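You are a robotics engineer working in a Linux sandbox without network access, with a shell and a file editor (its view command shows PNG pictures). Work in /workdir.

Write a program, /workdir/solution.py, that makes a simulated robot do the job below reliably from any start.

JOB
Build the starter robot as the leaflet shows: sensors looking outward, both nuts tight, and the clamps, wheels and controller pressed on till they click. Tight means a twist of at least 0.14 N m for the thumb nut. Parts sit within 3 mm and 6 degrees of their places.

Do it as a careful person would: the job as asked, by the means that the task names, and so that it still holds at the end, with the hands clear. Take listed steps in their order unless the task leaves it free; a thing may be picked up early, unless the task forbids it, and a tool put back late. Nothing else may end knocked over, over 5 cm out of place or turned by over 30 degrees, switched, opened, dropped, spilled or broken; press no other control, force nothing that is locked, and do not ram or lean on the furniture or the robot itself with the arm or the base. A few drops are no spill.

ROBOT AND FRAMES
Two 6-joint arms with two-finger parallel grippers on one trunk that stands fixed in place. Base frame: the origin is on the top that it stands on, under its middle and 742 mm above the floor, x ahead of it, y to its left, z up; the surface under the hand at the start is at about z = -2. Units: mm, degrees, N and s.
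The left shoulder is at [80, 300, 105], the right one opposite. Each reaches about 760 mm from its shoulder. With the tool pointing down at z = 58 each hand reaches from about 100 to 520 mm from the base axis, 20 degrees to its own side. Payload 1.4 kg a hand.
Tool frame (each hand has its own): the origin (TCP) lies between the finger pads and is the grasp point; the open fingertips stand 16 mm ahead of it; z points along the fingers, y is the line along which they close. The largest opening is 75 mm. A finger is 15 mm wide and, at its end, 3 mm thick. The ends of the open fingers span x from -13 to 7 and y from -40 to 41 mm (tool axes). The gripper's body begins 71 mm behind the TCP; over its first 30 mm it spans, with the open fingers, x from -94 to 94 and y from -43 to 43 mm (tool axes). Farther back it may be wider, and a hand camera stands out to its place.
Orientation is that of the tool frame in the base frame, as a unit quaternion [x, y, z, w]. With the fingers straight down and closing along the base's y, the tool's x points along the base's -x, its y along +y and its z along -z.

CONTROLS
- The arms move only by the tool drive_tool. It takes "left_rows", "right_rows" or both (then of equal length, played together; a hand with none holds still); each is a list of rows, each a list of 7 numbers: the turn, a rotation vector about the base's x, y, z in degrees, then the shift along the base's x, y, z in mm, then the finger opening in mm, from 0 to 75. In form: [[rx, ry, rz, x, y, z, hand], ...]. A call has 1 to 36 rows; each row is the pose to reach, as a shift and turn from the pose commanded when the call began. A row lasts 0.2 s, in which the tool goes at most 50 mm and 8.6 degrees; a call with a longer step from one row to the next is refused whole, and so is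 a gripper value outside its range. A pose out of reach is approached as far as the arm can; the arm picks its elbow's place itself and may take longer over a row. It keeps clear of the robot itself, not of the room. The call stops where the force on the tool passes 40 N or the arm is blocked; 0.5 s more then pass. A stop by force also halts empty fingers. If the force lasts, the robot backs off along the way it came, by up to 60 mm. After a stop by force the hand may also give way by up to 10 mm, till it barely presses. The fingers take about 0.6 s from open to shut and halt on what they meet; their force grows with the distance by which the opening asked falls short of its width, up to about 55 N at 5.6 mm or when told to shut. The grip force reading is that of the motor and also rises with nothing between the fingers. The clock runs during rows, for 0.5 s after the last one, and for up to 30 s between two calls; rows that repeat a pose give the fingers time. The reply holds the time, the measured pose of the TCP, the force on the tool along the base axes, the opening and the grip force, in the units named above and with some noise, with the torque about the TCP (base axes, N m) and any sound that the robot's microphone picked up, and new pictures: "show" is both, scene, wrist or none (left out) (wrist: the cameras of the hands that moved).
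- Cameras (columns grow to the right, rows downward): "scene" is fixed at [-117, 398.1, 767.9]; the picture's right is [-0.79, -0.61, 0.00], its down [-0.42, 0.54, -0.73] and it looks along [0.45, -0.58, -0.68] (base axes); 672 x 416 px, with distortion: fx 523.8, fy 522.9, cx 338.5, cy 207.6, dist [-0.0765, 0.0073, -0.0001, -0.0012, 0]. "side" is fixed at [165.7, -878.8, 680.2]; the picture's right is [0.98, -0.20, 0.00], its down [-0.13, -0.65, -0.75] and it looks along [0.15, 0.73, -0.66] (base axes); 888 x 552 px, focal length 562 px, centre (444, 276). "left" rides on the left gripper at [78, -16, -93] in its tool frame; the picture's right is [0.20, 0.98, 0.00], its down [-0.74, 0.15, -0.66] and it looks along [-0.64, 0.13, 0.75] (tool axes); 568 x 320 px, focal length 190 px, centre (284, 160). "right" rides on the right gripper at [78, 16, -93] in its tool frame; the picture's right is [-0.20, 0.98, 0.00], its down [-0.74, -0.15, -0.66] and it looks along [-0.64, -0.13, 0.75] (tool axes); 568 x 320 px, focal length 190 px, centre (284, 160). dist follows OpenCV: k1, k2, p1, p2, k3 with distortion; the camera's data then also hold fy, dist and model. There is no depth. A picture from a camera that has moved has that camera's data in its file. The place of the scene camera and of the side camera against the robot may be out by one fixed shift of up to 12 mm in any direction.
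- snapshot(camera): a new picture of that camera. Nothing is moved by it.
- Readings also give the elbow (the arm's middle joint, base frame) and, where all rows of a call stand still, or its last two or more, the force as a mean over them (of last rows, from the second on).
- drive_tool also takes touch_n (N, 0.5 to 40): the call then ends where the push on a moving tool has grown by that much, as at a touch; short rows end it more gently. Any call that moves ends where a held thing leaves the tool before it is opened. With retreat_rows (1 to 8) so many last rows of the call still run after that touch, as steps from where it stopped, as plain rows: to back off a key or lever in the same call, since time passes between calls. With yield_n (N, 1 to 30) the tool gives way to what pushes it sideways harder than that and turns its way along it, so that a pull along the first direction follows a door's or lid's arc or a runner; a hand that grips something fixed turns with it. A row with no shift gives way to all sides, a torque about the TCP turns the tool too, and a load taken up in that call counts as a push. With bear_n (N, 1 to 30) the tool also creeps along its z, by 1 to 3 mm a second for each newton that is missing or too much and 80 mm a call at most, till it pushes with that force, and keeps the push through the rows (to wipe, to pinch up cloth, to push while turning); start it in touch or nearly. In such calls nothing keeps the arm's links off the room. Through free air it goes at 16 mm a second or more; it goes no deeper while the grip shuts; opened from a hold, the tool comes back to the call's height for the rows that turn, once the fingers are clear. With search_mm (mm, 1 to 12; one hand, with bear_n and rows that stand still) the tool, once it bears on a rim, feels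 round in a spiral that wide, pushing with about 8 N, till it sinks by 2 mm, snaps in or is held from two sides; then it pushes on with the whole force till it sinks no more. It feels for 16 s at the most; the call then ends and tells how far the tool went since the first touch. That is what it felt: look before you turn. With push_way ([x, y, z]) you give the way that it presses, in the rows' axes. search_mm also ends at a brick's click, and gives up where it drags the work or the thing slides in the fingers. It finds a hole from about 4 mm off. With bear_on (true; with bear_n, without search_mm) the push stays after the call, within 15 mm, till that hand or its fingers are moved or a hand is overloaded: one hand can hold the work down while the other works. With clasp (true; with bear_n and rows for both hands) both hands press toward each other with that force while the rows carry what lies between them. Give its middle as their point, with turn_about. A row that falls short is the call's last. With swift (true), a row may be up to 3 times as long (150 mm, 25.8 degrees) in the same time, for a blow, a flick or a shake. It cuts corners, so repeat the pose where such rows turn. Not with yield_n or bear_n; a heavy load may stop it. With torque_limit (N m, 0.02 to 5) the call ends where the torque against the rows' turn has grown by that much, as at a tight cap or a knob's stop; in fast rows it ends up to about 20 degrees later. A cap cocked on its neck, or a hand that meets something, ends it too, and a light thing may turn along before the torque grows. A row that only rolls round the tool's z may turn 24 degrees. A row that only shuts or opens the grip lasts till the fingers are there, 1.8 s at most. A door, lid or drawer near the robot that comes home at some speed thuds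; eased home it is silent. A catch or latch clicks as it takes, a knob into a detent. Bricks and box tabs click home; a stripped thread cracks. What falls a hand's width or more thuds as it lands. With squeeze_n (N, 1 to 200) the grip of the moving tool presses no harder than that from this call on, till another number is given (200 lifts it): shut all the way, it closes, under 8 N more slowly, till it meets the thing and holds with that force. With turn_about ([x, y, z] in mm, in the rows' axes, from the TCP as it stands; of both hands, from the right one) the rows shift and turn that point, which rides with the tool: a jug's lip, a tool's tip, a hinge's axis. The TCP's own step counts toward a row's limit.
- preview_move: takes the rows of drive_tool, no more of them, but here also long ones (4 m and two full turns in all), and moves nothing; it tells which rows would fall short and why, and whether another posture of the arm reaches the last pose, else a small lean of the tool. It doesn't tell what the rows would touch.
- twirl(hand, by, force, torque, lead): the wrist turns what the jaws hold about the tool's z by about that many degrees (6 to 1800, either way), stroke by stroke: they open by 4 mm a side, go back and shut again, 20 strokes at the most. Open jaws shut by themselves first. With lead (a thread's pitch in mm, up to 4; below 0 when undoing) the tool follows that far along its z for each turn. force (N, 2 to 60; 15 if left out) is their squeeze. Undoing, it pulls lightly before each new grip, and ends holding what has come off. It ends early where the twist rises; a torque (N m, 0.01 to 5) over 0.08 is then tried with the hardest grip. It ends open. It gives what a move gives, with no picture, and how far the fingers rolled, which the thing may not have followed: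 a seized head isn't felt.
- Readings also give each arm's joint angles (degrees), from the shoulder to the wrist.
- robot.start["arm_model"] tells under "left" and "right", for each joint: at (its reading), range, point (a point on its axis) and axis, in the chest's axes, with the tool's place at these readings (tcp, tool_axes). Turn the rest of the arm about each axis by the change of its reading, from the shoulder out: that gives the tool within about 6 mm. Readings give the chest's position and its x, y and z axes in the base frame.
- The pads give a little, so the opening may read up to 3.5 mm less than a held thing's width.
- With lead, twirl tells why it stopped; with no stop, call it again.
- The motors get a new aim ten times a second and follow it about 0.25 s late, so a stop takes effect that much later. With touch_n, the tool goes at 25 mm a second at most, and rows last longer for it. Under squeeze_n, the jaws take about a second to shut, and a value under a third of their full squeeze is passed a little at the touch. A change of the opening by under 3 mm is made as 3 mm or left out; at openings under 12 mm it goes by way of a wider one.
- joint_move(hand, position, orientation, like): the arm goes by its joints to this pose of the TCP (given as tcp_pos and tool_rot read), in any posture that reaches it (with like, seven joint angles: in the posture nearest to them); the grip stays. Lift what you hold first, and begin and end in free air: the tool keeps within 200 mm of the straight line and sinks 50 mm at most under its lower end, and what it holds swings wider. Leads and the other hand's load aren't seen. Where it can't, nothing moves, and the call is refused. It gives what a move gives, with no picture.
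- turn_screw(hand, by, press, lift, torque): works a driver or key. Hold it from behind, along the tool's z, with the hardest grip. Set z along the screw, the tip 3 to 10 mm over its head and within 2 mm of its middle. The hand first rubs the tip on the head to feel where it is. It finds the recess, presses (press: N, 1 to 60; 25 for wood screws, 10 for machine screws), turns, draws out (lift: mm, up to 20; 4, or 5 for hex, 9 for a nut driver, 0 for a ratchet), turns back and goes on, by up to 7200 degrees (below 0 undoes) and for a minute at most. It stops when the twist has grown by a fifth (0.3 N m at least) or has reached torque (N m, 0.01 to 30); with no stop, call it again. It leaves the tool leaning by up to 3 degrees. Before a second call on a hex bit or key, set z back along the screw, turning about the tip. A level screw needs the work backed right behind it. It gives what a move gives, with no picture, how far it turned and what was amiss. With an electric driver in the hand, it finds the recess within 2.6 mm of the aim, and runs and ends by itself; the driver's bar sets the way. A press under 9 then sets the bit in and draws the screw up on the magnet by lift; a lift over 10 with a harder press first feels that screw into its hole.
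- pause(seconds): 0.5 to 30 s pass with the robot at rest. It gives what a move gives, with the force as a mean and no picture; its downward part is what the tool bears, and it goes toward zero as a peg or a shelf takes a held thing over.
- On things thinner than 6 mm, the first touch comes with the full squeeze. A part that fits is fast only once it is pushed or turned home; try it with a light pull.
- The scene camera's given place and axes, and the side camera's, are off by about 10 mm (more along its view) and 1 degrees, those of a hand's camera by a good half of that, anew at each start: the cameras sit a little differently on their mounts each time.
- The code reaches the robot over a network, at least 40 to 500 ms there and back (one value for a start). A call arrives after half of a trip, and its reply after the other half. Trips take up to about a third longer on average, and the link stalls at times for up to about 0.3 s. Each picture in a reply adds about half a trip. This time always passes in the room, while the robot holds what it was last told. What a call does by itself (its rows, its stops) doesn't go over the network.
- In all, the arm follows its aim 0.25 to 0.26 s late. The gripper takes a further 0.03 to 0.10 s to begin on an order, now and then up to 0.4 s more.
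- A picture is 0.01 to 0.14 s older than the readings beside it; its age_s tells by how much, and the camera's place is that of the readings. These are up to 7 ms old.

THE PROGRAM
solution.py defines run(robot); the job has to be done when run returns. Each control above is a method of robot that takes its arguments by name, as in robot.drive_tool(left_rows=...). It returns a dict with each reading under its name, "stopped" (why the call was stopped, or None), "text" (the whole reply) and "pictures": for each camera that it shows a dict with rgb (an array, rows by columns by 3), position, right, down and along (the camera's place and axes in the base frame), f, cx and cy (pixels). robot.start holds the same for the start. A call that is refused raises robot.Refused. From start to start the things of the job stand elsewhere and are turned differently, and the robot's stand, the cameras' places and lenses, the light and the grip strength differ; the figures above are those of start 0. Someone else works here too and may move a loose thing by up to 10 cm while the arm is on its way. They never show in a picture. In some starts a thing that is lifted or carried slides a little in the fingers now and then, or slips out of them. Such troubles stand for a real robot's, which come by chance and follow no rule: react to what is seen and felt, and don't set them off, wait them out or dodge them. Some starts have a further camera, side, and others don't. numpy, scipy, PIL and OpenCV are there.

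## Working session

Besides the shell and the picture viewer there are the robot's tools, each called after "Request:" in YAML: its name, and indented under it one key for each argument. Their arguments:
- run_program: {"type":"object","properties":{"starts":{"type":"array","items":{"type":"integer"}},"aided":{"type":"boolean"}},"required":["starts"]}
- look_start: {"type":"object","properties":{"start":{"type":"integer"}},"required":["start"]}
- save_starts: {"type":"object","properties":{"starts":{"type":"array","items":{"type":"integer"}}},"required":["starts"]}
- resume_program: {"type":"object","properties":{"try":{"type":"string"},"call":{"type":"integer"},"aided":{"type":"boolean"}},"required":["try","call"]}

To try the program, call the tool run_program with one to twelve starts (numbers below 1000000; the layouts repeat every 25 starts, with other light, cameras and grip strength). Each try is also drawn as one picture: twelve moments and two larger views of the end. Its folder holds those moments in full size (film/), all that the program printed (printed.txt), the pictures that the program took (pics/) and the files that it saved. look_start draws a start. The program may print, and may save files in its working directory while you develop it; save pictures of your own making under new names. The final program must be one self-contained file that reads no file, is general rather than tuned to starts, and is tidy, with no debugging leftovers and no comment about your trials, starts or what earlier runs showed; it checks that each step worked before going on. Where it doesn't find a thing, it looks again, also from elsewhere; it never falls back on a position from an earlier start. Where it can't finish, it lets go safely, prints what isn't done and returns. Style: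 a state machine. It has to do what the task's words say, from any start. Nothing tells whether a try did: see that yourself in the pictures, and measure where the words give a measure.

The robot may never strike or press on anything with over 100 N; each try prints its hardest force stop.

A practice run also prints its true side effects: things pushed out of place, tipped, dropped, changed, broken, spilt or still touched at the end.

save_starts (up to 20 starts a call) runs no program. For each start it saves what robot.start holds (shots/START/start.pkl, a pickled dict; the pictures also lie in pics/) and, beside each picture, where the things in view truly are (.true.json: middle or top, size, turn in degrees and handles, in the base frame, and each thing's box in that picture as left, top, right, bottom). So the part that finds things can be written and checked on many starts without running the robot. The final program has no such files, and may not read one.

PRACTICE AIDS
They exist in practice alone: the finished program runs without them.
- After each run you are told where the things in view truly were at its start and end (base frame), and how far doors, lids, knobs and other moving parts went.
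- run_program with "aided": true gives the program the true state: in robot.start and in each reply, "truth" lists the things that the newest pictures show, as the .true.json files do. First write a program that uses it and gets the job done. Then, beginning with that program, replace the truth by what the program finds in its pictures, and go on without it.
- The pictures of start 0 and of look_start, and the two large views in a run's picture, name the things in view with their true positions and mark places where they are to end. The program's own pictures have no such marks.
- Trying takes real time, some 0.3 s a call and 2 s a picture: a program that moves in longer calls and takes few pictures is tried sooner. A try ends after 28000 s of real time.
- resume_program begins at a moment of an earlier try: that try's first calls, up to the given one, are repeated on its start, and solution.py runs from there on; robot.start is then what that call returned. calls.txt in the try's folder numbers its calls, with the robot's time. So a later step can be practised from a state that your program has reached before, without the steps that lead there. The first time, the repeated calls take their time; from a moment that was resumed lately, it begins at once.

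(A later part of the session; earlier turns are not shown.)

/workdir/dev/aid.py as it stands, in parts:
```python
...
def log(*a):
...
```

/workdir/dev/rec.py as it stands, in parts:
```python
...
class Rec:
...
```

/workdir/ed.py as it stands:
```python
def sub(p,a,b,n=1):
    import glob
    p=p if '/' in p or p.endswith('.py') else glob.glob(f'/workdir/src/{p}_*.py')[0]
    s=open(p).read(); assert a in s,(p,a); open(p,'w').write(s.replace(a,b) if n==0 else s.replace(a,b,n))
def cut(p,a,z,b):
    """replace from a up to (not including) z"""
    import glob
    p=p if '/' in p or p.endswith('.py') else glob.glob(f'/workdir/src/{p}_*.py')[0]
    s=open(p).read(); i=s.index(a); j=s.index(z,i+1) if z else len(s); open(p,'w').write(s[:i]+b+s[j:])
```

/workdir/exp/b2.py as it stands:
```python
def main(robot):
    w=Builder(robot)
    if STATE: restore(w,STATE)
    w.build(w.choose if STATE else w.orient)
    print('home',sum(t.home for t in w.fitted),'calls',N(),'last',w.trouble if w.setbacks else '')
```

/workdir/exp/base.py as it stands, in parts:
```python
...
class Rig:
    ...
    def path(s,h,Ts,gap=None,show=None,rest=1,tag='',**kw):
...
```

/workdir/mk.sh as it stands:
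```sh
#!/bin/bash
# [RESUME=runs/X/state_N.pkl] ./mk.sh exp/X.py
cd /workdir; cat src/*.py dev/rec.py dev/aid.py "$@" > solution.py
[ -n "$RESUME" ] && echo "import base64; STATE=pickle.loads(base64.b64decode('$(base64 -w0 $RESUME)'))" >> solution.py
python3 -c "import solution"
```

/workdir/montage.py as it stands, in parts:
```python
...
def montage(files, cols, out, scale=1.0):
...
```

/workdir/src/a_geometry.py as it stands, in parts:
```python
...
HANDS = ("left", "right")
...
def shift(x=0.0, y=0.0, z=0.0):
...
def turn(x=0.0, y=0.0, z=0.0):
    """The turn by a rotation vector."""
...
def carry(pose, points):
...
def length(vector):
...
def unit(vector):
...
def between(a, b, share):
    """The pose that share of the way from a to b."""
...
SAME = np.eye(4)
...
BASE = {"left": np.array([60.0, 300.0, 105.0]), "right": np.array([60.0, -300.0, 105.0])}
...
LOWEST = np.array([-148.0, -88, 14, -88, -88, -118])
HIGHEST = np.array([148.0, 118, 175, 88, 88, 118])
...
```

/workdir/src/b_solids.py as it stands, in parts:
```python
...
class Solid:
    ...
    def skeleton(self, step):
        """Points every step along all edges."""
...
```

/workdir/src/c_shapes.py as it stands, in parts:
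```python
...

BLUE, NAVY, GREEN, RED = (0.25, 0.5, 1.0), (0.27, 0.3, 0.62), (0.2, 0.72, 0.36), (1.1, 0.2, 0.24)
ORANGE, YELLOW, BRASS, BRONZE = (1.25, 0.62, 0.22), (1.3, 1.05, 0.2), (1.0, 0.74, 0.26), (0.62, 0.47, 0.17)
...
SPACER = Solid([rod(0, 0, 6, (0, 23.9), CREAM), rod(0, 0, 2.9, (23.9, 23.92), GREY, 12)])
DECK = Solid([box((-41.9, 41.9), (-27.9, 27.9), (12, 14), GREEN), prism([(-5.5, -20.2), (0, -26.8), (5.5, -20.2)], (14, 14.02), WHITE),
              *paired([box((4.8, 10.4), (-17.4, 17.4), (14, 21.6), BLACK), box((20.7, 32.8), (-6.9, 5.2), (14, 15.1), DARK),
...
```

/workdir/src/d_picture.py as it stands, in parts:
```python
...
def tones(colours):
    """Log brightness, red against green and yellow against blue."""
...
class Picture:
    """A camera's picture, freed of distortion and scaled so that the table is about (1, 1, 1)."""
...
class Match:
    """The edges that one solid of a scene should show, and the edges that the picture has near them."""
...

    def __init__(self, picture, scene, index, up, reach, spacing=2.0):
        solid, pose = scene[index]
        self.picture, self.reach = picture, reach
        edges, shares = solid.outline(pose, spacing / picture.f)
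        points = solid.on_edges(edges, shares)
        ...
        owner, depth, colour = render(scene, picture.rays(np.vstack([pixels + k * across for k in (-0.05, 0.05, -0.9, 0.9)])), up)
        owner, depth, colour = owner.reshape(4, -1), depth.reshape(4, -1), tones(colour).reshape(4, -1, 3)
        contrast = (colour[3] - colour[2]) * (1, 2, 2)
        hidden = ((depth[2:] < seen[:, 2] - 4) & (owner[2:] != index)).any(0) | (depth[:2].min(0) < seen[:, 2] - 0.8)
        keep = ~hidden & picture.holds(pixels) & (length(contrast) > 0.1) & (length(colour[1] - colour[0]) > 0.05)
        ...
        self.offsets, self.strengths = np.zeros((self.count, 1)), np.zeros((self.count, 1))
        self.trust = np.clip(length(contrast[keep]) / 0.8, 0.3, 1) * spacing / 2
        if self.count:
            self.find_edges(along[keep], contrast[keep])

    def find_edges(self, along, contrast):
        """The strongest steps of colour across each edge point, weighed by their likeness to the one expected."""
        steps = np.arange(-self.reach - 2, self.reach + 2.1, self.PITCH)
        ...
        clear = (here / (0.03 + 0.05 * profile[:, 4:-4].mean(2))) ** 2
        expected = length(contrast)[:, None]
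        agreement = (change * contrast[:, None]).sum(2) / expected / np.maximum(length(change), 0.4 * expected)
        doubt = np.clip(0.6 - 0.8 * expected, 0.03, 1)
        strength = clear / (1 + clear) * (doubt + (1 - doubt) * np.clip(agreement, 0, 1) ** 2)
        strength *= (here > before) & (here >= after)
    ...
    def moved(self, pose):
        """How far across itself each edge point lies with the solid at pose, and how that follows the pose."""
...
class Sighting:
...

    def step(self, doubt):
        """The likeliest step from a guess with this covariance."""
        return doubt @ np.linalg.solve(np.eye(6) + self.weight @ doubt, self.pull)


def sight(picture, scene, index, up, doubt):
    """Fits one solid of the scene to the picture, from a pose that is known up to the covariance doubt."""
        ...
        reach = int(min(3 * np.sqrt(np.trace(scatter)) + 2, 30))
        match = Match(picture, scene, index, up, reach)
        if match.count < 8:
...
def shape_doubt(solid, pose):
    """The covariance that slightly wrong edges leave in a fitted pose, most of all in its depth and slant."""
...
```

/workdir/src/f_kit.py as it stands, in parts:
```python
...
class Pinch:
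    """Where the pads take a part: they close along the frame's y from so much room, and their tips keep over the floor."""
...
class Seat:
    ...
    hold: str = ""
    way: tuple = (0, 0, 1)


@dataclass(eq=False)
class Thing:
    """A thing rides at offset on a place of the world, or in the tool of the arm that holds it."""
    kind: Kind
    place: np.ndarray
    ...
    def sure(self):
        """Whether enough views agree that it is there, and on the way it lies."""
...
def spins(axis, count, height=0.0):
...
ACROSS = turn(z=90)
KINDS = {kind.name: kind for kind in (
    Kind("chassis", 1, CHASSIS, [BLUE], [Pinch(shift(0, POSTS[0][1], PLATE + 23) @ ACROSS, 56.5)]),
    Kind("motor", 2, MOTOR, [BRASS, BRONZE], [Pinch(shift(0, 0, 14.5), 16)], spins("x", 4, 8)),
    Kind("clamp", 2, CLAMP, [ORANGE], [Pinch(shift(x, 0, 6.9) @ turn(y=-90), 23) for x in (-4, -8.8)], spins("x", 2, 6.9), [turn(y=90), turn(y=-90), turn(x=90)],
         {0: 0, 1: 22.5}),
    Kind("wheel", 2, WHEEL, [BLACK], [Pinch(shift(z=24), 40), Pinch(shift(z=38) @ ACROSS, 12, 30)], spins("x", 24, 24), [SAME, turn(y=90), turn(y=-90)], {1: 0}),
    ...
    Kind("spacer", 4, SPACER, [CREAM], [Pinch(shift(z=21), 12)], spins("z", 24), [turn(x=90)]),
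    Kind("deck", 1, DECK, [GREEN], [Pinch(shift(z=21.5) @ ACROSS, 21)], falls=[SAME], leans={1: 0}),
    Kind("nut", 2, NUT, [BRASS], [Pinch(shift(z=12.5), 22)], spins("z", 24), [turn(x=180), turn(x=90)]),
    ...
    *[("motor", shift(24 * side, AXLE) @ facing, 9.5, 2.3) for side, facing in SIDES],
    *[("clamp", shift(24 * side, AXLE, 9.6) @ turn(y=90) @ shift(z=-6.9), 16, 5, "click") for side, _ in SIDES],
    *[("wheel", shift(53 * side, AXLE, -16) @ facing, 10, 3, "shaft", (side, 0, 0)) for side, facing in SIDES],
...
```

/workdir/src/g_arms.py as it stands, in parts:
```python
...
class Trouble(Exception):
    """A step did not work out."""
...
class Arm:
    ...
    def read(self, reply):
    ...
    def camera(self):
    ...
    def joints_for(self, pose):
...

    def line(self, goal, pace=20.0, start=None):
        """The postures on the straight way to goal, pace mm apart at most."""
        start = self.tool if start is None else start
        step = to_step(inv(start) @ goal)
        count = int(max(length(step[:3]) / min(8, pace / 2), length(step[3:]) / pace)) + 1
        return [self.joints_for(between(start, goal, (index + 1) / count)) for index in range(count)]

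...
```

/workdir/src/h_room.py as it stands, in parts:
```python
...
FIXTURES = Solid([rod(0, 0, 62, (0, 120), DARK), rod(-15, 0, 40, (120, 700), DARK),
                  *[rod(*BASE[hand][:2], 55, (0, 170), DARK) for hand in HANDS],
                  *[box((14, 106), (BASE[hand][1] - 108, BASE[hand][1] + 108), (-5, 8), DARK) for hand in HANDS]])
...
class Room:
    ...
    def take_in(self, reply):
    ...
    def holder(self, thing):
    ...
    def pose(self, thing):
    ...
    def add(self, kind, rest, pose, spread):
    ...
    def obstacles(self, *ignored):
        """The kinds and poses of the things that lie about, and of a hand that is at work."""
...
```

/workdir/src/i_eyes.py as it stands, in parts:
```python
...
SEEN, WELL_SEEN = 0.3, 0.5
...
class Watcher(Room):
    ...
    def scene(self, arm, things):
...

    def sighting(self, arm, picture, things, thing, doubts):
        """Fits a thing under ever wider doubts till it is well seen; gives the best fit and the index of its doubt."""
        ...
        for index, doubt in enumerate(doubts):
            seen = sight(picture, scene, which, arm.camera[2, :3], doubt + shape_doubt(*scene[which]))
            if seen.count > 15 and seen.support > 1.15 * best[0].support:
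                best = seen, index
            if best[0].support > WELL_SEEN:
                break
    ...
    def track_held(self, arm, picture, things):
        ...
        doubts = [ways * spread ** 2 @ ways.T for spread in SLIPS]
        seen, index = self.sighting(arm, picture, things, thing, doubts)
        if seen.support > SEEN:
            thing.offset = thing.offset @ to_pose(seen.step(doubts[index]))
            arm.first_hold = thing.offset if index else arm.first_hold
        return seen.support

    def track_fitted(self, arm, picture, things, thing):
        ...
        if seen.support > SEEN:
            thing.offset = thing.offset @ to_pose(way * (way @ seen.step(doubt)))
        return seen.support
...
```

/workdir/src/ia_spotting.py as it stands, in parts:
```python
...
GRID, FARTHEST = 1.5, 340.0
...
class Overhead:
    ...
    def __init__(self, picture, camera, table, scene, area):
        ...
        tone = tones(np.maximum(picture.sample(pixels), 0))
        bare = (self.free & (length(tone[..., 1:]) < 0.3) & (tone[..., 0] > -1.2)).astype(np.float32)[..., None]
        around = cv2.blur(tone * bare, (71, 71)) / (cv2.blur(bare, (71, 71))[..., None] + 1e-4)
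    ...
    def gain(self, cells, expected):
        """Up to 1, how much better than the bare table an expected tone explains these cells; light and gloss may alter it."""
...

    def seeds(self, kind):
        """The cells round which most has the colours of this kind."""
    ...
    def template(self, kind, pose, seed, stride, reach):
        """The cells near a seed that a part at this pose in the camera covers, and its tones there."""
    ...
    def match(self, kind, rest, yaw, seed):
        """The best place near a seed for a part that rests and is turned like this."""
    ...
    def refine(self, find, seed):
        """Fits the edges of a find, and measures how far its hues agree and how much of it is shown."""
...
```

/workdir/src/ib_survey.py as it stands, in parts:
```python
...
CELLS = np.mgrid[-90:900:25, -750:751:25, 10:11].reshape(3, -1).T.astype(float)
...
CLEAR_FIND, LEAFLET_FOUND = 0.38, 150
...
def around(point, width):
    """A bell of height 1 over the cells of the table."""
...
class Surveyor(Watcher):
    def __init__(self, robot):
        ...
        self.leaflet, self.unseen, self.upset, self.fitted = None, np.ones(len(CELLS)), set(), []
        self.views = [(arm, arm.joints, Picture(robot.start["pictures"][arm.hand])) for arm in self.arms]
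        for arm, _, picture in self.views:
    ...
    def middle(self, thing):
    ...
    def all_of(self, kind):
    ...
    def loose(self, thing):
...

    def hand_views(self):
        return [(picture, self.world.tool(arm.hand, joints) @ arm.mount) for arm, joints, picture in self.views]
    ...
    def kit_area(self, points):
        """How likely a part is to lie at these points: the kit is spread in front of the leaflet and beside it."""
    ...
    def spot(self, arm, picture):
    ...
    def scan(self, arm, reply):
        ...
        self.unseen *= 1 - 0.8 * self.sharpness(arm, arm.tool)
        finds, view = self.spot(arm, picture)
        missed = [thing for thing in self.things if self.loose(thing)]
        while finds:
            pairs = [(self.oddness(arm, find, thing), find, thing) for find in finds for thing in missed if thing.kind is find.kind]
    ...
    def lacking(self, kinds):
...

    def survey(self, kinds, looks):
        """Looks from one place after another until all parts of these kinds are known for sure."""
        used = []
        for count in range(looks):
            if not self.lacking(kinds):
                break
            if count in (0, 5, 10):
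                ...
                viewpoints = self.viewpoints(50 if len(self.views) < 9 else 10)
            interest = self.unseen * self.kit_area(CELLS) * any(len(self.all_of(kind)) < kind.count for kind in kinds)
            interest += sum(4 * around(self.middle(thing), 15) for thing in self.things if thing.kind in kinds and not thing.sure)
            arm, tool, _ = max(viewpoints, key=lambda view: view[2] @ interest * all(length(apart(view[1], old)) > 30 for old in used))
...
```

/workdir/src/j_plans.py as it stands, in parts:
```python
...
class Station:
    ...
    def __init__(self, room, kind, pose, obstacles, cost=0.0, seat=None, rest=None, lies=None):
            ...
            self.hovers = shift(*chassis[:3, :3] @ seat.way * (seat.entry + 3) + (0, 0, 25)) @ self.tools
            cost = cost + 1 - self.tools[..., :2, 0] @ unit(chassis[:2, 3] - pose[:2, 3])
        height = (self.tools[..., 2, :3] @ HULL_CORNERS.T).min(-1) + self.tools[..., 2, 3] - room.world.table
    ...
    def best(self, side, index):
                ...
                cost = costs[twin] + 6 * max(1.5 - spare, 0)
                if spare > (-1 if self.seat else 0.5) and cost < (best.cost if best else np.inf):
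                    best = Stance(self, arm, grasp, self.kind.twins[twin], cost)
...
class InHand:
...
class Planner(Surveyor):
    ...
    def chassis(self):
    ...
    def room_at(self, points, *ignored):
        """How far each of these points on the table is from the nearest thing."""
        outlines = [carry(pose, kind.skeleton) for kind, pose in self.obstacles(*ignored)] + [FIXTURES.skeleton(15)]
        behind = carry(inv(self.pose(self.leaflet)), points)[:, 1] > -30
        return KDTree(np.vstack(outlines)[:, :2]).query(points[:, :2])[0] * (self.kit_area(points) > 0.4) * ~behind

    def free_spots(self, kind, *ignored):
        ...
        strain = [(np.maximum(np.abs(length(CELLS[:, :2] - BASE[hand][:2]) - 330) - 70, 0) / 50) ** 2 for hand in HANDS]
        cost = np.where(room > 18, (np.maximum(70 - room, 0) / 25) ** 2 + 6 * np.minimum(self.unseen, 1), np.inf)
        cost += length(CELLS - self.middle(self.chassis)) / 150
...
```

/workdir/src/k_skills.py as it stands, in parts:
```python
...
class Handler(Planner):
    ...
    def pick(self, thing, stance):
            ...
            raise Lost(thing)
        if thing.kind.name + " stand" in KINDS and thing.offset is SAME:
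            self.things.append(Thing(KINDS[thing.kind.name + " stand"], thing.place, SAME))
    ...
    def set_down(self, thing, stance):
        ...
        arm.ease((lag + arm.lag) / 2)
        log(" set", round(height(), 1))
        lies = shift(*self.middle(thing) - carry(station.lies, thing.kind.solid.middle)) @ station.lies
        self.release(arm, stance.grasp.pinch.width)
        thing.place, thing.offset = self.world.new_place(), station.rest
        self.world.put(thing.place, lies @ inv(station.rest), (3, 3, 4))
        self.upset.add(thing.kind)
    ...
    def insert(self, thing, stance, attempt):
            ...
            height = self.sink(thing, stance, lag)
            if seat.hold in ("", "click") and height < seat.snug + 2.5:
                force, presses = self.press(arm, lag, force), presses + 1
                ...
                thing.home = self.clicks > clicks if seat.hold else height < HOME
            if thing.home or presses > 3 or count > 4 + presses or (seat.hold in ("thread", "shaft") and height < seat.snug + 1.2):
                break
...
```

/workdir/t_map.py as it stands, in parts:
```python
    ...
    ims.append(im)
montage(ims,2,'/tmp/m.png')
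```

```bash
cd /workdir && cat > /tmp/e.py <<'EOF'
import sys; sys.path.insert(0,'/workdir')
from ed import *
sub('d','''        owner, depth, colour = owner.reshape(4, -1), depth.reshape(4, -1), tones(colour).reshape(4, -1, 3)
        contrast = (colour[3] - colour[2]) * (1, 2, 2)
''','''        glared = tones(np.minimum(colour + 0.6 * (owner == index)[:, None], 1.5)).reshape(4, -1, 3)
        owner, depth, colour = owner.reshape(4, -1), depth.reshape(4, -1), tones(colour).reshape(4, -1, 3)
        contrast, glare = (colour[3] - colour[2]) * (1, 2, 2), (glared[3] - glared[2]) * (1, 2, 2)
''')
sub('d','self.find_edges(along[keep], contrast[keep])','self.find_edges(along[keep], contrast[keep], glare[keep])')
sub('d','''    def find_edges(self, along, contrast):
        """The strongest steps of colour across each edge point, weighed by their likeness to the one expected."""''','''    def find_edges(self, along, contrast, glare):
        """The strongest steps of colour across each edge point, weighed by their likeness to those expected, with or without glare."""''')
sub('d','''        expected = length(contrast)[:, None]
        agreement = (change * contrast[:, None]).sum(2) / expected / np.maximum(length(change), 0.4 * expected)
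        doubt = np.clip(0.6 - 0.8 * expected, 0.03, 1)
''','''        agreement = np.max([share * (change * unit(step)[:, None]).sum(2) / np.maximum(length(change), 0.4 * length(step)[:, None])
                            for share, step in ((1, contrast), (0.9, glare))], 0)
        doubt = np.clip(0.6 - 0.8 * length(contrast)[:, None], 0.03, 1)
''')
sub('d','''        """The likeliest step from a guess with this covariance."""
        return doubt @ np.linalg.solve(np.eye(6) + self.weight @ doubt, self.pull)''','''        """The likeliest step from a guess with this covariance; next to nothing is made of the solid's apparent size."""
        return doubt @ np.linalg.solve(np.eye(6) + self.weight @ (doubt + 8 * shape_doubt(solid, self.pose)), self.pull)''')
sub('d','def step(self, doubt)','def step(self, solid, doubt)')
sub('i','seen.step(doubts[index])','seen.step(thing.kind.solid, doubts[index])')
sub('i','seen.step(doubt)','seen.step(thing.kind.solid, doubt)')
sub('i','''            arm.first_hold = thing.offset if index else arm.first_hold
''','')
sub('i','def sighting(self, arm, picture, things, thing, doubts):','def sighting(self, arm, picture, things, thing, doubts, enough=WELL_SEEN):')
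sub('i','if best[0].support > WELL_SEEN:','if best[0].support > enough:')
sub('i','self.sighting(arm, picture, things, thing, doubts)','self.sighting(arm, picture, things, thing, doubts, SEEN)')
sub('g','''    def line(self, goal, pace=20.0, start=None):
        """The postures on the straight way to goal, pace mm apart at most."""
        start = self.tool if start is None else start
''','''    def posture(self, pose):
        """The joints for a pose; where the arm's reach ends, the tool leans outward instead of falling short."""
        outward = np.r_[unit(np.cross(pose[:3, 3] - BASE[self.hand], (0, 0, 1))), 0, 0, 0]
        for lean in range(30):
            joints = self.joints_for(moved(pose, lean * outward))
            if joints[2] > LOWEST[2] + 3 and joints[3] < HIGHEST[3] - 2:
                break
        return joints

    def line(self, goal, pace=20.0):
        """The postures on the straight way to goal, pace mm apart at most."""
        start = self.tool
''')
sub('g','return [self.joints_for(between(','return [self.posture(between(')
sub('src/ia_spotting.py','''    def seeds(self''','''    def clutter(self, points):
        """For each point, the shares of the table round it that don't look bare, and that are shown at all."""
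        near = self.free & (length(self.points - self.camera[:3, 3]) < FARTHEST)
        shares = cv2.blur(np.dstack([near & (self.oddness > 4), near]).astype(np.float32), (17, 17))
        return shares[tuple(((points - self.points[0, 0])[:, :2] / GRID).astype(int).clip(0, len(near) - 1).T)].T

    def seeds(self''')
sub('src/ib_survey.py','''        finds, view = self.spot(arm, picture)
''','''        finds, view = self.spot(arm, picture)
        self.odd, self.shown = view.clutter(CELLS) + (self.odd, self.shown)
''')
sub('src/ib_survey.py','''        self.views = [(arm''','''        self.odd, self.shown = np.zeros((2, len(CELLS)))
        self.views = [(arm''')
EOF
python3 /tmp/e.py; (TAG=b python3 t_sv.py 027_start11 & TAG=b python3 t_sv.py 027_start6 027_start19 ; wait) 2>&1 | tail -3
cat > t_sv2.py <<'EOF'
from tl import *
ims=[]
for tag in sys.argv[1]:
    O=[o for f in glob.glob(f'/tmp/sv{tag}_*.pkl') for o in pickle.load(open(f,'rb'))[0]]
    ok=lambda o:o['sup']>CLEAR_FIND and o['shown']>.7 and o['hue']>0
    print(tag,{k:(sum(ok(o) for o in O if o['k']==k and o['e']<22),sum(not ok(o) for o in O if o['k']==k and o['e']<22),sum(ok(o) for o in O if o['k']==k and o['e']>=22)) for k in sorted({o['k'] for o in O})})
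for f in sorted(glob.glob(f'/tmp/sv{tag}_*.pkl')):
    O,odd,shown,th=pickle.load(open(f,'rb'))
    print([(o['n'],round(float(o['sup']),2),round(float(o['hue']),1),round(float(o['shown']),1)) for o in O if o['k']==sys.argv[2] and o['e']<30])
    c=(odd/(shown+1e-3)).reshape(40,61); s=np.minimum(shown,1).reshape(40,61)
    im=np.dstack([s*(1-np.minimum(c*4,1)),s*(1-np.minimum(c*4,1)),s]); im=cv2.resize((im*255).astype(np.uint8),None,fx=8,fy=8,interpolation=0)
    for k,P in th: cv2.putText(im,k[:2],(int((P[1,3]+762)/25*8)-5,int((P[0,3]+102)/25*8)+3),0,.3,(255,0,0))
    ims.append(im[:260,70:420])
montage(ims,3,'/tmp/m.png')
EOF
python3 t_sv2.py ab deck
```

```text
err chassis[356.0, -81.0]:14 motor[185.0, 126.0]:14 motor[247.0, -67.0]:18 spacer[246.0, 118.0]:12 spacer[199.0, 45.0]:16 spacer[174.0, -144.0]:17 spacer[288.0, -196.0]:18 12 9 sensor[284.0, -347.0]:19 sensor[457.0, -126.0]:21 sensor[438.0, -255.0]:16 11 10 nut[301.0, 73.0]:15 clamp[421.0, 17.0]:19 | lack ['controller'] unsure [('controller', [290.0, 381.0])] table -0.8
err 6 4 9 9 10 11 7 deck[475.0, 257.0]:13 11 12 sensor[509.0, -208.0]:15 11 10 10 10 11 | lack [] unsure [] table -5.6
err 3 5 3 4 4 2 5 deck[344.0, 268.0]:999 6 4 4 7 7 6 8 3 | lack ['deck'] unsure [] table -6.3
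a {'battery': (np.int64(12), 3, np.int64(1)), 'chassis': (np.int64(8), 12, np.int64(0)), 'clamp': (np.int64(28), 5, np.int64(7)), 'controller': (np.int64(12), 3, np.int64(2)), 'deck': (np.int64(7), 6, np.int64(0)), 'motor': (np.int64(30), 4, np.int64(2)), 'nut': (np.int64(27), 7, np.int64(7)), 'sensor': (np.int64(36), 8, np.int64(3)), 'spacer': (np.int64(43), 5, np.int64(7)), 'strip': (np.int64(14), 7, np.int64(1)), 'wheel': (np.int64(19), 7, np.int64(2))}
b {'battery': (np.int64(13), 1, np.int64(0)), 'chassis': (np.int64(8), 10, np.int64(0)), 'clamp': (np.int64(27), 4, np.int64(7)), 'controller': (np.int64(13), 2, np.int64(2)), 'deck': (np.int64(6), 4, 0), 'motor': (np.int64(29), 5, np.int64(1)), 'nut': (np.int64(26), 8, np.int64(9)), 'sensor': (np.int64(36), 5, np.int64(2)), 'spacer': (np.int64(44), 4, np.int64(11)), 'strip': (np.int64(15), 7, np.int64(3)), 'wheel': (np.int64(19), 9, np.int64(8))}
[(2, 0.21, 0.6, 0.3), (37, 0.62, 0.8, 0.7), (38, 0.49, 0.9, 0.6)]
[(5, 0.45, 0.9, 0.4), (9, 0.5, 0.8, 1.0), (12, 0.49, 0.8, 1.0), (12, 0.49, 0.8, 1.0), (16, 0.57, 0.8, 1.0)]
[(15, 0.52, 0.8, 1.0), (16, 0.66, 0.8, 1.0)]
```

```bash
cd /workdir && cp /tmp/m.png /tmp/m1.png && python3 v.py 027_start11 3n 16n 24n -s 1.59 -c 3 -b 230,20,450,160 && python3 -c "
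import cv2,numpy as np
a,b=cv2.imread('/tmp/m1.png'),cv2.imread('/tmp/m.png'); w=min(a.shape[1],b.shape[1]); cv2.imwrite('/tmp/m.png',np.vstack([a[:,:w],b[:,:w]]))"
```

```text
(no output)
```

View /tmp/m.png

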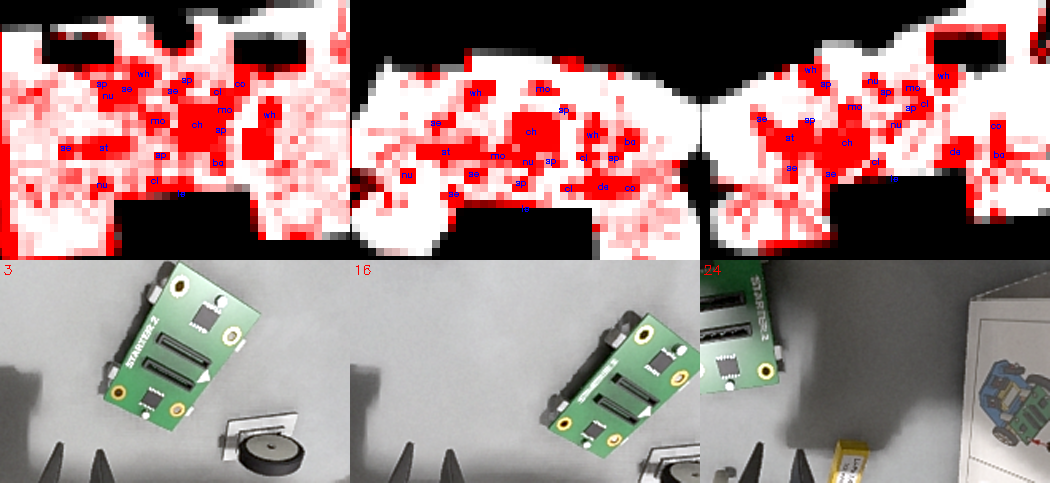

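```bash
cd /workdir && python3 - <<'EOF'
from tl import *
R=[]
for s in range(50):
    st=pickle.load(open(f'shots/{s}/start.pkl','rb'))
    for h in HANDS:
        if h not in st['pictures']: continue
        p=Picture(st['pictures'][h]); t=tones(cv2.GaussianBlur(p.rgb,None,1.2))[:150,60:500].reshape(-1,3)
        for lo,hi in((-.15,.3),(-.7,-.3),(-1.2,-.7)):
            m=(t[:,0]>lo)&(t[:,0]<hi)&(length(t[:,1:])<.4)
            if m.sum()>2500: R.append((s,lo,*np.median(t[m,1:],0),*(1.48*np.median(abs(t[m,1:]-np.median(t[m,1:],0)),0))))
R=np.array(R); np.set_printoptions(precision=3)
for lo in (-.15,-.7,-1.2):
    r=R[R[:,1]==lo]; print(lo,len(r)); print(np.percentile(r[:,2:],[0,5,50,95,100],axis=0).T)
EOF
```

```text
-0.15 99
[[-0.016 -0.009  0.     0.012  0.129]
 [-0.027 -0.015  0.001  0.014  0.116]
 [ 0.003  0.003  0.005  0.011  0.046]
 [ 0.003  0.004  0.007  0.019  0.081]]
-0.7 87
[[-0.032 -0.006  0.01   0.034  0.134]
 [-0.06   0.003  0.021  0.06   0.18 ]
 [ 0.003  0.004  0.009  0.024  0.104]
 [ 0.004  0.006  0.012  0.038  0.074]]
-1.2 67
[[-0.006  0.005  0.025  0.104  0.122]
 [-0.013  0.019  0.054  0.143  0.16 ]
 [ 0.006  0.008  0.012  0.043  0.085]
 [ 0.007  0.009  0.021  0.056  0.1  ]]
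```

```bash
cd /workdir && cat > /tmp/e.py <<'EOF'
import sys; sys.path.insert(0,'/workdir')
from ed import *
S,P='src/ib_survey.py','src/ia_spotting.py'
sub(P,'(length(tone[..., 1:]) < 0.3)','(length(tone[..., 1:] - 0.04) < 0.16)')
sub('d','def __init__(self, picture, scene, index, up, reach, spacing=2.0):','def __init__(self, picture, scene, index, up, reach, gloss=0.0):')
sub('d','spacing / picture.f','2 / picture.f')
sub('d',' * spacing / 2','')
sub('d','colour + 0.6 * (owner == index)[:, None], 1.5)','colour + gloss * (owner == index)[:, None], 1.5)')
sub('d','def sight(picture, scene, index, up, doubt):','def sight(picture, scene, index, up, doubt, gloss=0.0):')
sub('d','Match(picture, scene, index, up, reach)','Match(picture, scene, index, up, reach, gloss)',0)
sub('i','doubt + shape_doubt(*scene[which]))','doubt + shape_doubt(*scene[which]), gloss=0.6)')
sub(S,'''    def hand_views''','''    def unexplained(self):
        """For each cell of the table, how much of it doesn't look bare though no known thing is near."""
        outlines = np.vstack([carry(self.pose(thing), thing.kind.skeleton) for thing in self.things if not self.holder(thing)])
        return self.odd / (self.shown + 0.3) * (KDTree(outlines[:, :2]).query(CELLS[:, :2])[0] > 25)

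    def hand_views''')
sub(S,'''            interest = self.unseen * self.kit_area(CELLS) * any(len(self.all_of(kind)) < kind.count for kind in kinds)
''','''            interest = self.unseen * self.kit_area(CELLS) * np.maximum(40 * self.unexplained() - 5, 1)
            interest *= any(len(self.all_of(kind)) < kind.count for kind in kinds)
''')
sub(S,'''    def survey(self, kinds, looks):
        """Looks from one place after another until all parts of these kinds are known for sure."""
        used = []
        for count in range(looks):
            if not self.lacking(kinds):
''','''    def at_hand(self, kind):
        """Whether a loose part of this kind is known for sure."""
        return any(thing.sure and self.loose(thing) for thing in self.all_of(kind))

    def survey(self, kinds, looks):
        """Looks from one place after another till a part of this one kind, or all parts of these kinds, are known for sure."""
        used = []
        for count in range(looks):
            if not self.lacking(kinds) or (len(kinds) == 1 and self.at_hand(*kinds)):
''')
sub('j','''for kind, pose in self.obstacles(*ignored)] + [FIXTURES.skeleton(15)]
''','''for kind, pose in self.obstacles(*ignored)]
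        outlines += [FIXTURES.skeleton(15), CELLS[self.unexplained() > 0.25]]
''')
sub('j','6 * np.minimum(self.unseen, 1), np.inf)','30 * np.maximum(0.8 - self.shown, 0), np.inf)')
sub('k','''        if thing.kind.name + " stand" in KINDS''','''        self.odd *= 1 - around(self.middle(thing), 25)
        if thing.kind.name + " stand" in KINDS''')
sub('k','''        log(" set", round(height(), 1))
''','''        log(" set", round(height(), 1))
        if height() > 4:
            self.odd += (self.shown + 1) * around(self.middle(thing), 15)
            raise Trouble(f"something lies where the {thing.kind.name} was to be put")
''')
# clamps: taken by the ends of their bridge, let go before they bind, pressed with the fingertips
sub('f','[Pinch(shift(x, 0, 6.9) @ turn(y=-90), 23) for x in (-4, -8.8)], spins("x", 2, 6.9), ','[Pinch(shift(-4, 0, 6.9) @ turn(y=-90), 23), Pinch(shift(-10.4, 0, 6.9) @ turn(y=-90) @ ACROSS, 13.8)],\n         spins("x", 2, 6.9), ')
sub('f','16, 5, "click") for side','16, 4, "hooks") for side')
sub('f','''    way: tuple = (0, 0, 1)
''','''    way: tuple = (0, 0, 1)

    @property
    def short(self):
        """How far short of its seat the part is brought, if it is made fast in a step of its own."""
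        return self.snug * (self.hold in ("hooks", "shaft", "thread"))
''')
sub('j','''            cost = cost + 1 - self''','''            self.tools = shift(*chassis[:3, :3] @ seat.way * seat.short) @ self.tools
            cost = cost + 1 - self''')
sub('j','spare > (-1 if self.seat else 0.5)','spare > (-0.5 if self.seat else 0.5)')
sub('k','if seat.hold in ("", "click") and height','if not seat.short and height')
sub('k','(seat.hold in ("thread", "shaft") and height < seat.snug + 1.2)','(seat.short and height < seat.short + 1.2)')
EOF
python3 /tmp/e.py; (TAG=b python3 t_sv.py 027_start11 & TAG=b python3 t_sv.py 027_start6 027_start19 ; wait) 2>&1 | tail -3 | sed 's/.*|//'; sed -i 's/ok=lambda o:o\(.*\)$/ok=lambda o:bool(o\1)/' t_sv2.py; python3 t_sv2.py b deck; ./mk.sh exp/b2.py
```

```text
 lack ['controller'] unsure [('controller', [292.0, 381.0])] table -2.6
 lack [] unsure [] table -5.5
 lack ['deck'] unsure [] table -6.2
b {'battery': (12, 2, 1), 'chassis': (8, 12, 0), 'clamp': (29, 5, 7), 'controller': (12, 3, 2), 'deck': (7, 7, 0), 'motor': (30, 4, 3), 'nut': (27, 7, 7), 'sensor': (35, 9, 3), 'spacer': (42, 6, 7), 'strip': (15, 7, 1), 'wheel': (19, 8, 3)}
[(2, 0.2, 0.6, 0.3), (37, 0.57, 0.8, 0.7), (38, 0.48, 0.9, 0.6)]
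[(5, 0.42, 0.9, 0.4), (6, 0.29, 0.5, 1.0), (9, 0.48, 0.8, 1.0), (9, 0.48, 0.8, 1.0), (12, 0.47, 0.8, 1.0), (12, 0.48, 0.8, 1.0), (16, 0.56, 0.8, 1.0)]
[(7, 0.43, 0.6, 0.3), (14, 0.44, 0.8, 0.6), (15, 0.5, 0.8, 1.0), (16, 0.65, 0.8, 1.0), (20, 0.41, 0.8, 0.4)]
```

```bash
cd /workdir && cat > t_dbg.py <<'EOF'
import sys; sys.argv=['x']
exec(open('t_sv.py').read().split("OUT=[]")[0])
run='027_start11'; d,L=newlog(run); REC=Rec(Fake(full(d,L,0))); w=Surveyor(REC); s=pickle.load(open(f'{d}/state_41.pkl','rb'))
x,y,a=[s['state'][t[1]] for t in s['things'] if t[0]=='leaflet'][0]; w.leaflet=w.add(KINDS['leaflet'],SAME,shift(x,y)@turn(z=a),0)
for n in (3,16):
    w.take_in(L[n][2]); arm=w.arms[0]; _,v=w.spot(arm,Picture(getpic(d,L,n,'left'))); k=KINDS['deck']
    c=((np.array([344,268])-v.points[0,0,:2])/GRID).astype(int); print(c,k.solid.radius,v.seeds(k),v.free[tuple(c)]); print(v.tone[c[0]-24:c[0]+25:12,c[1]+14].T)
    for sd in v.seeds(k):
        r=[v.match(k,SAME,y,sd) for y in range(0,360,15)]; f=max(r,key=lambda f:f.fit); print(f.fit,v.refine(f,sd).support,f.hue)
EOF
python3 t_dbg.py
```

```text
[218 294] 50.567380790387 [array([222, 308]), array([408, 396])] True
[[ 0.  -0.2 -0.8 -0.5 -0.5]
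 [-0.  -0.   0.  -0.7  0. ]
 [ 0.   0.6  0.   0.1  0. ]]
0.040682513 0.29147725820056836 0.38671273
0.0007098151 0.03435732980079288 -0.75746655
[164 288] 50.567380790387 [array([163, 294])] True
[[ 0.  -0.2 -0.8 -0.3 -1. ]
 [-0.  -0.   0.1 -0.5  0. ]
 [-0.   0.5  0.1  0.1  0.1]]
0.10097289 0.3962460122226623 0.5129583
```

```bash
cd /workdir && cat >> t_dbg.py <<'EOF'
    sl=np.s_[c[0]-50:c[0]+50,c[1]-50:c[1]+50]; sd=v.seeds(k)[0]; r=[v.match(k,SAME,y,sd) for y in range(0,360,15)]; f=v.refine(max(r,key=lambda f:f.fit),sd); print(np.array([q.fit for q in r]))
    cells,ex=v.template(k,f.pose,sd,1,75); G=np.zeros(v.free.shape); G[tuple(cells)]=v.gain(cells,ex); E=np.zeros_like(v.tone); E[tuple(cells)]=ex
    ims=globals().get('ims',[])+[cv2.resize(np.clip(i*100+128,0,255).astype(np.uint8),None,fx=1.7,fy=1.7,interpolation=0) for i in (v.tone[sl],E[sl],np.dstack([G[sl]]*3))]
montage(ims,6,'/tmp/m.png')
EOF
python3 t_dbg.py | tail -1
```

```text
[-0.1 -0.1 -0.1 -0.1 -0.   0.1  0.1 -0.  -0.1 -0.1 -0.1 -0.1 -0.1 -0.1 -0.1 -0.1 -0.   0.1  0.1 -0.  -0.1 -0.1 -0.1 -0.1]
```

View /tmp/m.png

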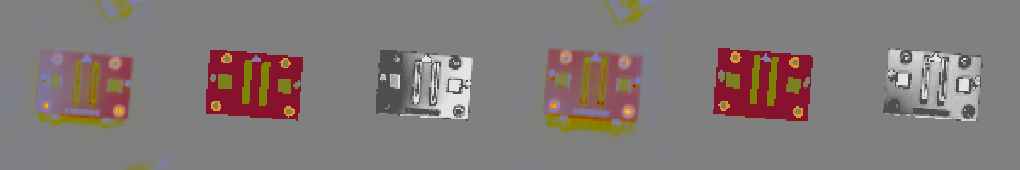

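```bash
cd /workdir && cat > /tmp/e.py <<'EOF'
import sys; sys.path.insert(0,'/workdir')
from ed import *
sub('c','BLUE, NAVY, GREEN, RED = (0.25, 0.5, 1.0), (0.27, 0.3, 0.62), (0.2, 0.72, 0.36), (1.1, 0.2, 0.24)','BLUE, NAVY, GREEN, JADE, RED = (0.28, 0.53, 1.02), (0.27, 0.3, 0.62), (0.2, 0.72, 0.36), (0.36, 0.84, 0.5), (1.1, 0.2, 0.24)')
sub('c','(12, 14), GREEN)','(12, 14), JADE)')
sub('f','DECK, [GREEN]','DECK, [JADE]')
EOF
python3 /tmp/e.py; (TAG=b python3 t_sv.py 027_start11 & TAG=b python3 t_sv.py 027_start6 027_start19 ; wait) 2>&1 | tail -3 | sed 's/.*|//'; python3 t_sv2.py b deck;  python3 t_sv2.py b chassis | tail -3; ./mk.sh exp/b2.py
```

```text
 lack ['controller'] unsure [('controller', [292.0, 381.0])] table -2.6
 lack [] unsure [] table -5.5
 lack ['deck'] unsure [('deck', [347.0, 262.0])] table -6.2
b {'battery': (12, 3, 1), 'chassis': (8, 12, 0), 'clamp': (29, 5, 7), 'controller': (11, 4, 2), 'deck': (8, 7, 0), 'motor': (30, 4, 2), 'nut': (27, 7, 6), 'sensor': (35, 9, 3), 'spacer': (42, 7, 7), 'strip': (15, 7, 1), 'wheel': (19, 9, 2)}
[(3, 0.35, 0.4, 1.0), (16, 0.45, 0.6, 1.0), (37, 0.62, 0.8, 0.7), (38, 0.49, 0.9, 0.6)]
[(5, 0.28, 0.8, 0.5), (6, 0.34, 0.5, 1.0), (9, 0.51, 0.8, 1.0), (9, 0.51, 0.8, 1.0), (12, 0.5, 0.8, 1.0), (12, 0.5, 0.8, 1.0), (15, 0.34, 0.3, 0.8), (16, 0.58, 0.8, 1.0)]
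[(7, 0.48, 0.7, 0.3), (14, 0.46, 0.8, 0.6), (15, 0.51, 0.8, 1.0), (16, 0.65, 0.8, 1.0), (20, 0.46, 0.8, 0.4)]
[(2, 0.48, 0.8, 1.0), (6, 0.48, 0.4, 0.9), (10, 0.46, 0.9, 0.5), (13, 0.43, 0.6, 0.3), (13, 0.41, 0.6, 0.3), (15, 0.47, 0.9, 0.3), (24, 0.54, 0.9, 0.3), (25, 0.47, 0.9, 0.5), (31, 0.52, 0.9, 0.9), (38, 0.51, 0.9, 1.0), (39, 0.46, 0.8, 0.4)]
[(2, 0.48, 0.6, 0.6), (5, 0.59, 1.0, 0.8), (13, 0.48, 0.9, 0.8)]
[(10, 0.47, 0.9, 1.0), (12, 0.56, 0.9, 1.0), (13, 0.24, 0.8, 0.5), (14, 0.62, 1.0, 0.5), (20, 0.29, 0.9, 0.2), (22, 0.48, 0.9, 0.3)]
```

Request:
run_program:
  starts: [11,6,19]
  aided: true

```text
start 11: the program ran to its end; ended at 518 s after 220 calls; force stops 0; side effects: none; picture: runs/028_start11/film.png
truly, at the start (base frame, mm): robot chassis middle [286.0, 73.0, 16.0], turned -83.0 degrees; square motor middle [237.0, 164.0, -1.0], turned 104.0 degrees; square motor middle [274.0, -61.0, -1.0], turned 83.0 degrees; spacer middle [300.0, 151.0, 3.0], turned -128.0 degrees; spacer middle [162.0, -224.0, 3.0], turned -113.0 degrees; spacer middle [146.0, 41.0, 3.0], turned 160.0 degrees; spacer middle [383.0, -38.0, 3.0], turned 116.0 degrees; deck board middle [344.0, 268.0, 8.0], turned -95.0 degrees; yellow battery middle [404.0, 141.0, -1.0], turned -109.0 degrees; wall sensor middle [175.0, -146.0, 5.0], turned -10.0 degrees; wall sensor middle [182.0, -2.0, 5.0], turned 16.0 degrees; wall sensor middle [362.0, -333.0, 5.0], turned -63.0 degrees; motor clamp middle [464.0, -50.0, -2.0], turned -62.0 degrees; drive wheel middle [251.0, 298.0, 15.0], turned -77.0 degrees; thumb nut middle [479.0, -217.0, -1.0], turned -42.0 degrees; motor clamp middle [182.0, 142.0, -2.0], turned -122.0 degrees
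truly, at the end (base frame, mm): robot chassis middle [286.0, 74.0, 16.0], turned -82.0 degrees; square motor middle [309.0, 109.0, 11.0], turned -172.0 degrees; square motor middle [318.0, 47.0, 11.0], turned -146.0 degrees; spacer middle [300.0, 151.0, 3.0], turned -128.0 degrees; spacer middle [162.0, -224.0, 3.0], turned -113.0 degrees; spacer middle [146.0, 41.0, 3.0], turned 160.0 degrees; spacer middle [383.0, -38.0, 3.0], turned 116.0 degrees; deck board middle [344.0, 268.0, 8.0], turned -95.0 degrees; yellow battery middle [404.0, 141.0, -1.0], turned -109.0 degrees; wall sensor middle [175.0, -146.0, 5.0], turned -10.0 degrees; wall sensor middle [182.0, -2.0, 5.0], turned 16.0 degrees; wall sensor middle [362.0, -333.0, 5.0], turned -63.0 degrees; motor clamp middle [208.0, -73.0, 1.0], turned -134.0 degrees; drive wheel middle [251.0, 298.0, 15.0], turned -77.0 degrees; thumb nut middle [479.0, -217.0, -1.0], turned -42.0 degrees; motor clamp middle [317.0, 54.0, 13.0], turned -83.0 degrees
home 3 calls 220 last the right arm did not arrive

start 6: the program ran to its end; ended at 881 s after 409 calls; force stops 0; side effects: sr motor is still touched; picture: runs/028_start6/film.png
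truly, at the start (base frame, mm): robot chassis middle [356.0, -81.0, 23.0], turned -176.0 degrees; square motor middle [185.0, 126.0, 7.0], turned 89.0 degrees; square motor middle [247.0, -67.0, 7.0], turned 85.0 degrees; spacer middle [246.0, 118.0, 11.0], turned 92.0 degrees; spacer middle [199.0, 45.0, 11.0], turned 84.0 degrees; spacer middle [174.0, -144.0, 11.0], turned -146.0 degrees; spacer middle [288.0, -196.0, 11.0], turned -117.0 degrees; deck board middle [380.0, 259.0, 16.0], turned -69.0 degrees; yellow battery middle [389.0, 391.0, 6.0], turned 124.0 degrees; wall sensor middle [284.0, -347.0, 13.0], turned -100.0 degrees; wall sensor middle [457.0, -126.0, 13.0], turned -122.0 degrees; wall sensor middle [438.0, -255.0, 13.0], turned -1.0 degrees; motor clamp middle [231.0, 165.0, 6.0], turned 33.0 degrees; drive wheel middle [144.0, 217.0, 22.0], turned -123.0 degrees; thumb nut middle [301.0, 73.0, 6.0], turned 111.0 degrees; motor clamp middle [421.0, 17.0, 6.0], turned 18.0 degrees
truly, at the end (base frame, mm): robot chassis middle [349.0, -134.0, 23.0], turned -167.0 degrees; square motor middle [185.0, 126.0, 7.0], turned 89.0 degrees; square motor middle [325.0, -169.0, 31.0], turned -63.0 degrees; spacer middle [246.0, 118.0, 11.0], turned 92.0 degrees; spacer middle [199.0, 45.0, 11.0], turned 84.0 degrees; spacer middle [174.0, -144.0, 11.0], turned -146.0 degrees; spacer middle [288.0, -196.0, 11.0], turned -117.0 degrees; deck board middle [380.0, 259.0, 16.0], turned -69.0 degrees; yellow battery middle [389.0, 391.0, 6.0], turned 124.0 degrees; wall sensor middle [284.0, -347.0, 13.0], turned -100.0 degrees; wall sensor middle [457.0, -126.0, 13.0], turned -122.0 degrees; wall sensor middle [438.0, -255.0, 13.0], turned -1.0 degrees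; motor clamp middle [231.0, 165.0, 6.0], turned 33.0 degrees; drive wheel middle [144.0, 217.0, 22.0], turned -123.0 degrees; thumb nut middle [301.0, 73.0, 6.0], turned 111.0 degrees; motor clamp middle [421.0, 17.0, 6.0], turned 18.0 degrees
home 0 calls 409 last the motor does not go in

start 19: the program ran to its end; ended at 821 s after 524 calls; force stops 0; side effects: sr clamp is still touched; picture: runs/028_start19/film.png
truly, at the start (base frame, mm): robot chassis middle [309.0, 26.0, 17.0], turned 1.0 degrees; square motor middle [175.0, 63.0, 1.0], turned 77.0 degrees; square motor middle [391.0, -88.0, 1.0], turned 118.0 degrees; spacer middle [398.0, 91.0, 5.0], turned 81.0 degrees; spacer middle [471.0, -2.0, 5.0], turned 92.0 degrees; spacer middle [385.0, 289.0, 5.0], turned -94.0 degrees; spacer middle [237.0, 131.0, 5.0], turned 45.0 degrees; deck board middle [475.0, 257.0, 10.0], turned -101.0 degrees; yellow battery middle [335.0, 340.0, 0.0], turned -101.0 degrees; wall sensor middle [443.0, -148.0, 7.0], turned -36.0 degrees; wall sensor middle [509.0, -208.0, 7.0], turned 47.0 degrees; wall sensor middle [288.0, -267.0, 7.0], turned -152.0 degrees; motor clamp middle [386.0, 199.0, 0.0], turned -54.0 degrees; drive wheel middle [313.0, 220.0, 16.0], turned -73.0 degrees; thumb nut middle [405.0, 22.0, 0.0], turned 34.0 degrees; motor clamp middle [484.0, 155.0, 0.0], turned 35.0 degrees
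truly, at the end (base frame, mm): robot chassis middle [305.0, 7.0, 17.0], turned -4.0 degrees; square motor middle [275.0, 37.0, 13.0], turned -177.0 degrees; square motor middle [338.0, 32.0, 13.0], turned 87.0 degrees; spacer middle [398.0, 91.0, 5.0], turned 81.0 degrees; spacer middle [471.0, -2.0, 5.0], turned 92.0 degrees; spacer middle [385.0, 289.0, 5.0], turned -94.0 degrees; spacer middle [237.0, 131.0, 5.0], turned 45.0 degrees; deck board middle [475.0, 257.0, 10.0], turned -101.0 degrees; yellow battery middle [335.0, 340.0, 0.0], turned -101.0 degrees; wall sensor middle [443.0, -148.0, 7.0], turned -36.0 degrees; wall sensor middle [509.0, -208.0, 7.0], turned 47.0 degrees; wall sensor middle [288.0, -267.0, 7.0], turned -152.0 degrees; motor clamp middle [332.0, 31.0, 32.0], turned 176.0 degrees; drive wheel middle [313.0, 220.0, 16.0], turned -73.0 degrees; thumb nut middle [405.0, 22.0, 0.0], turned 34.0 degrees; motor clamp middle [484.0, 155.0, 0.0], turned 35.0 degrees
home 2 calls 524 last the clamp does not go in
```

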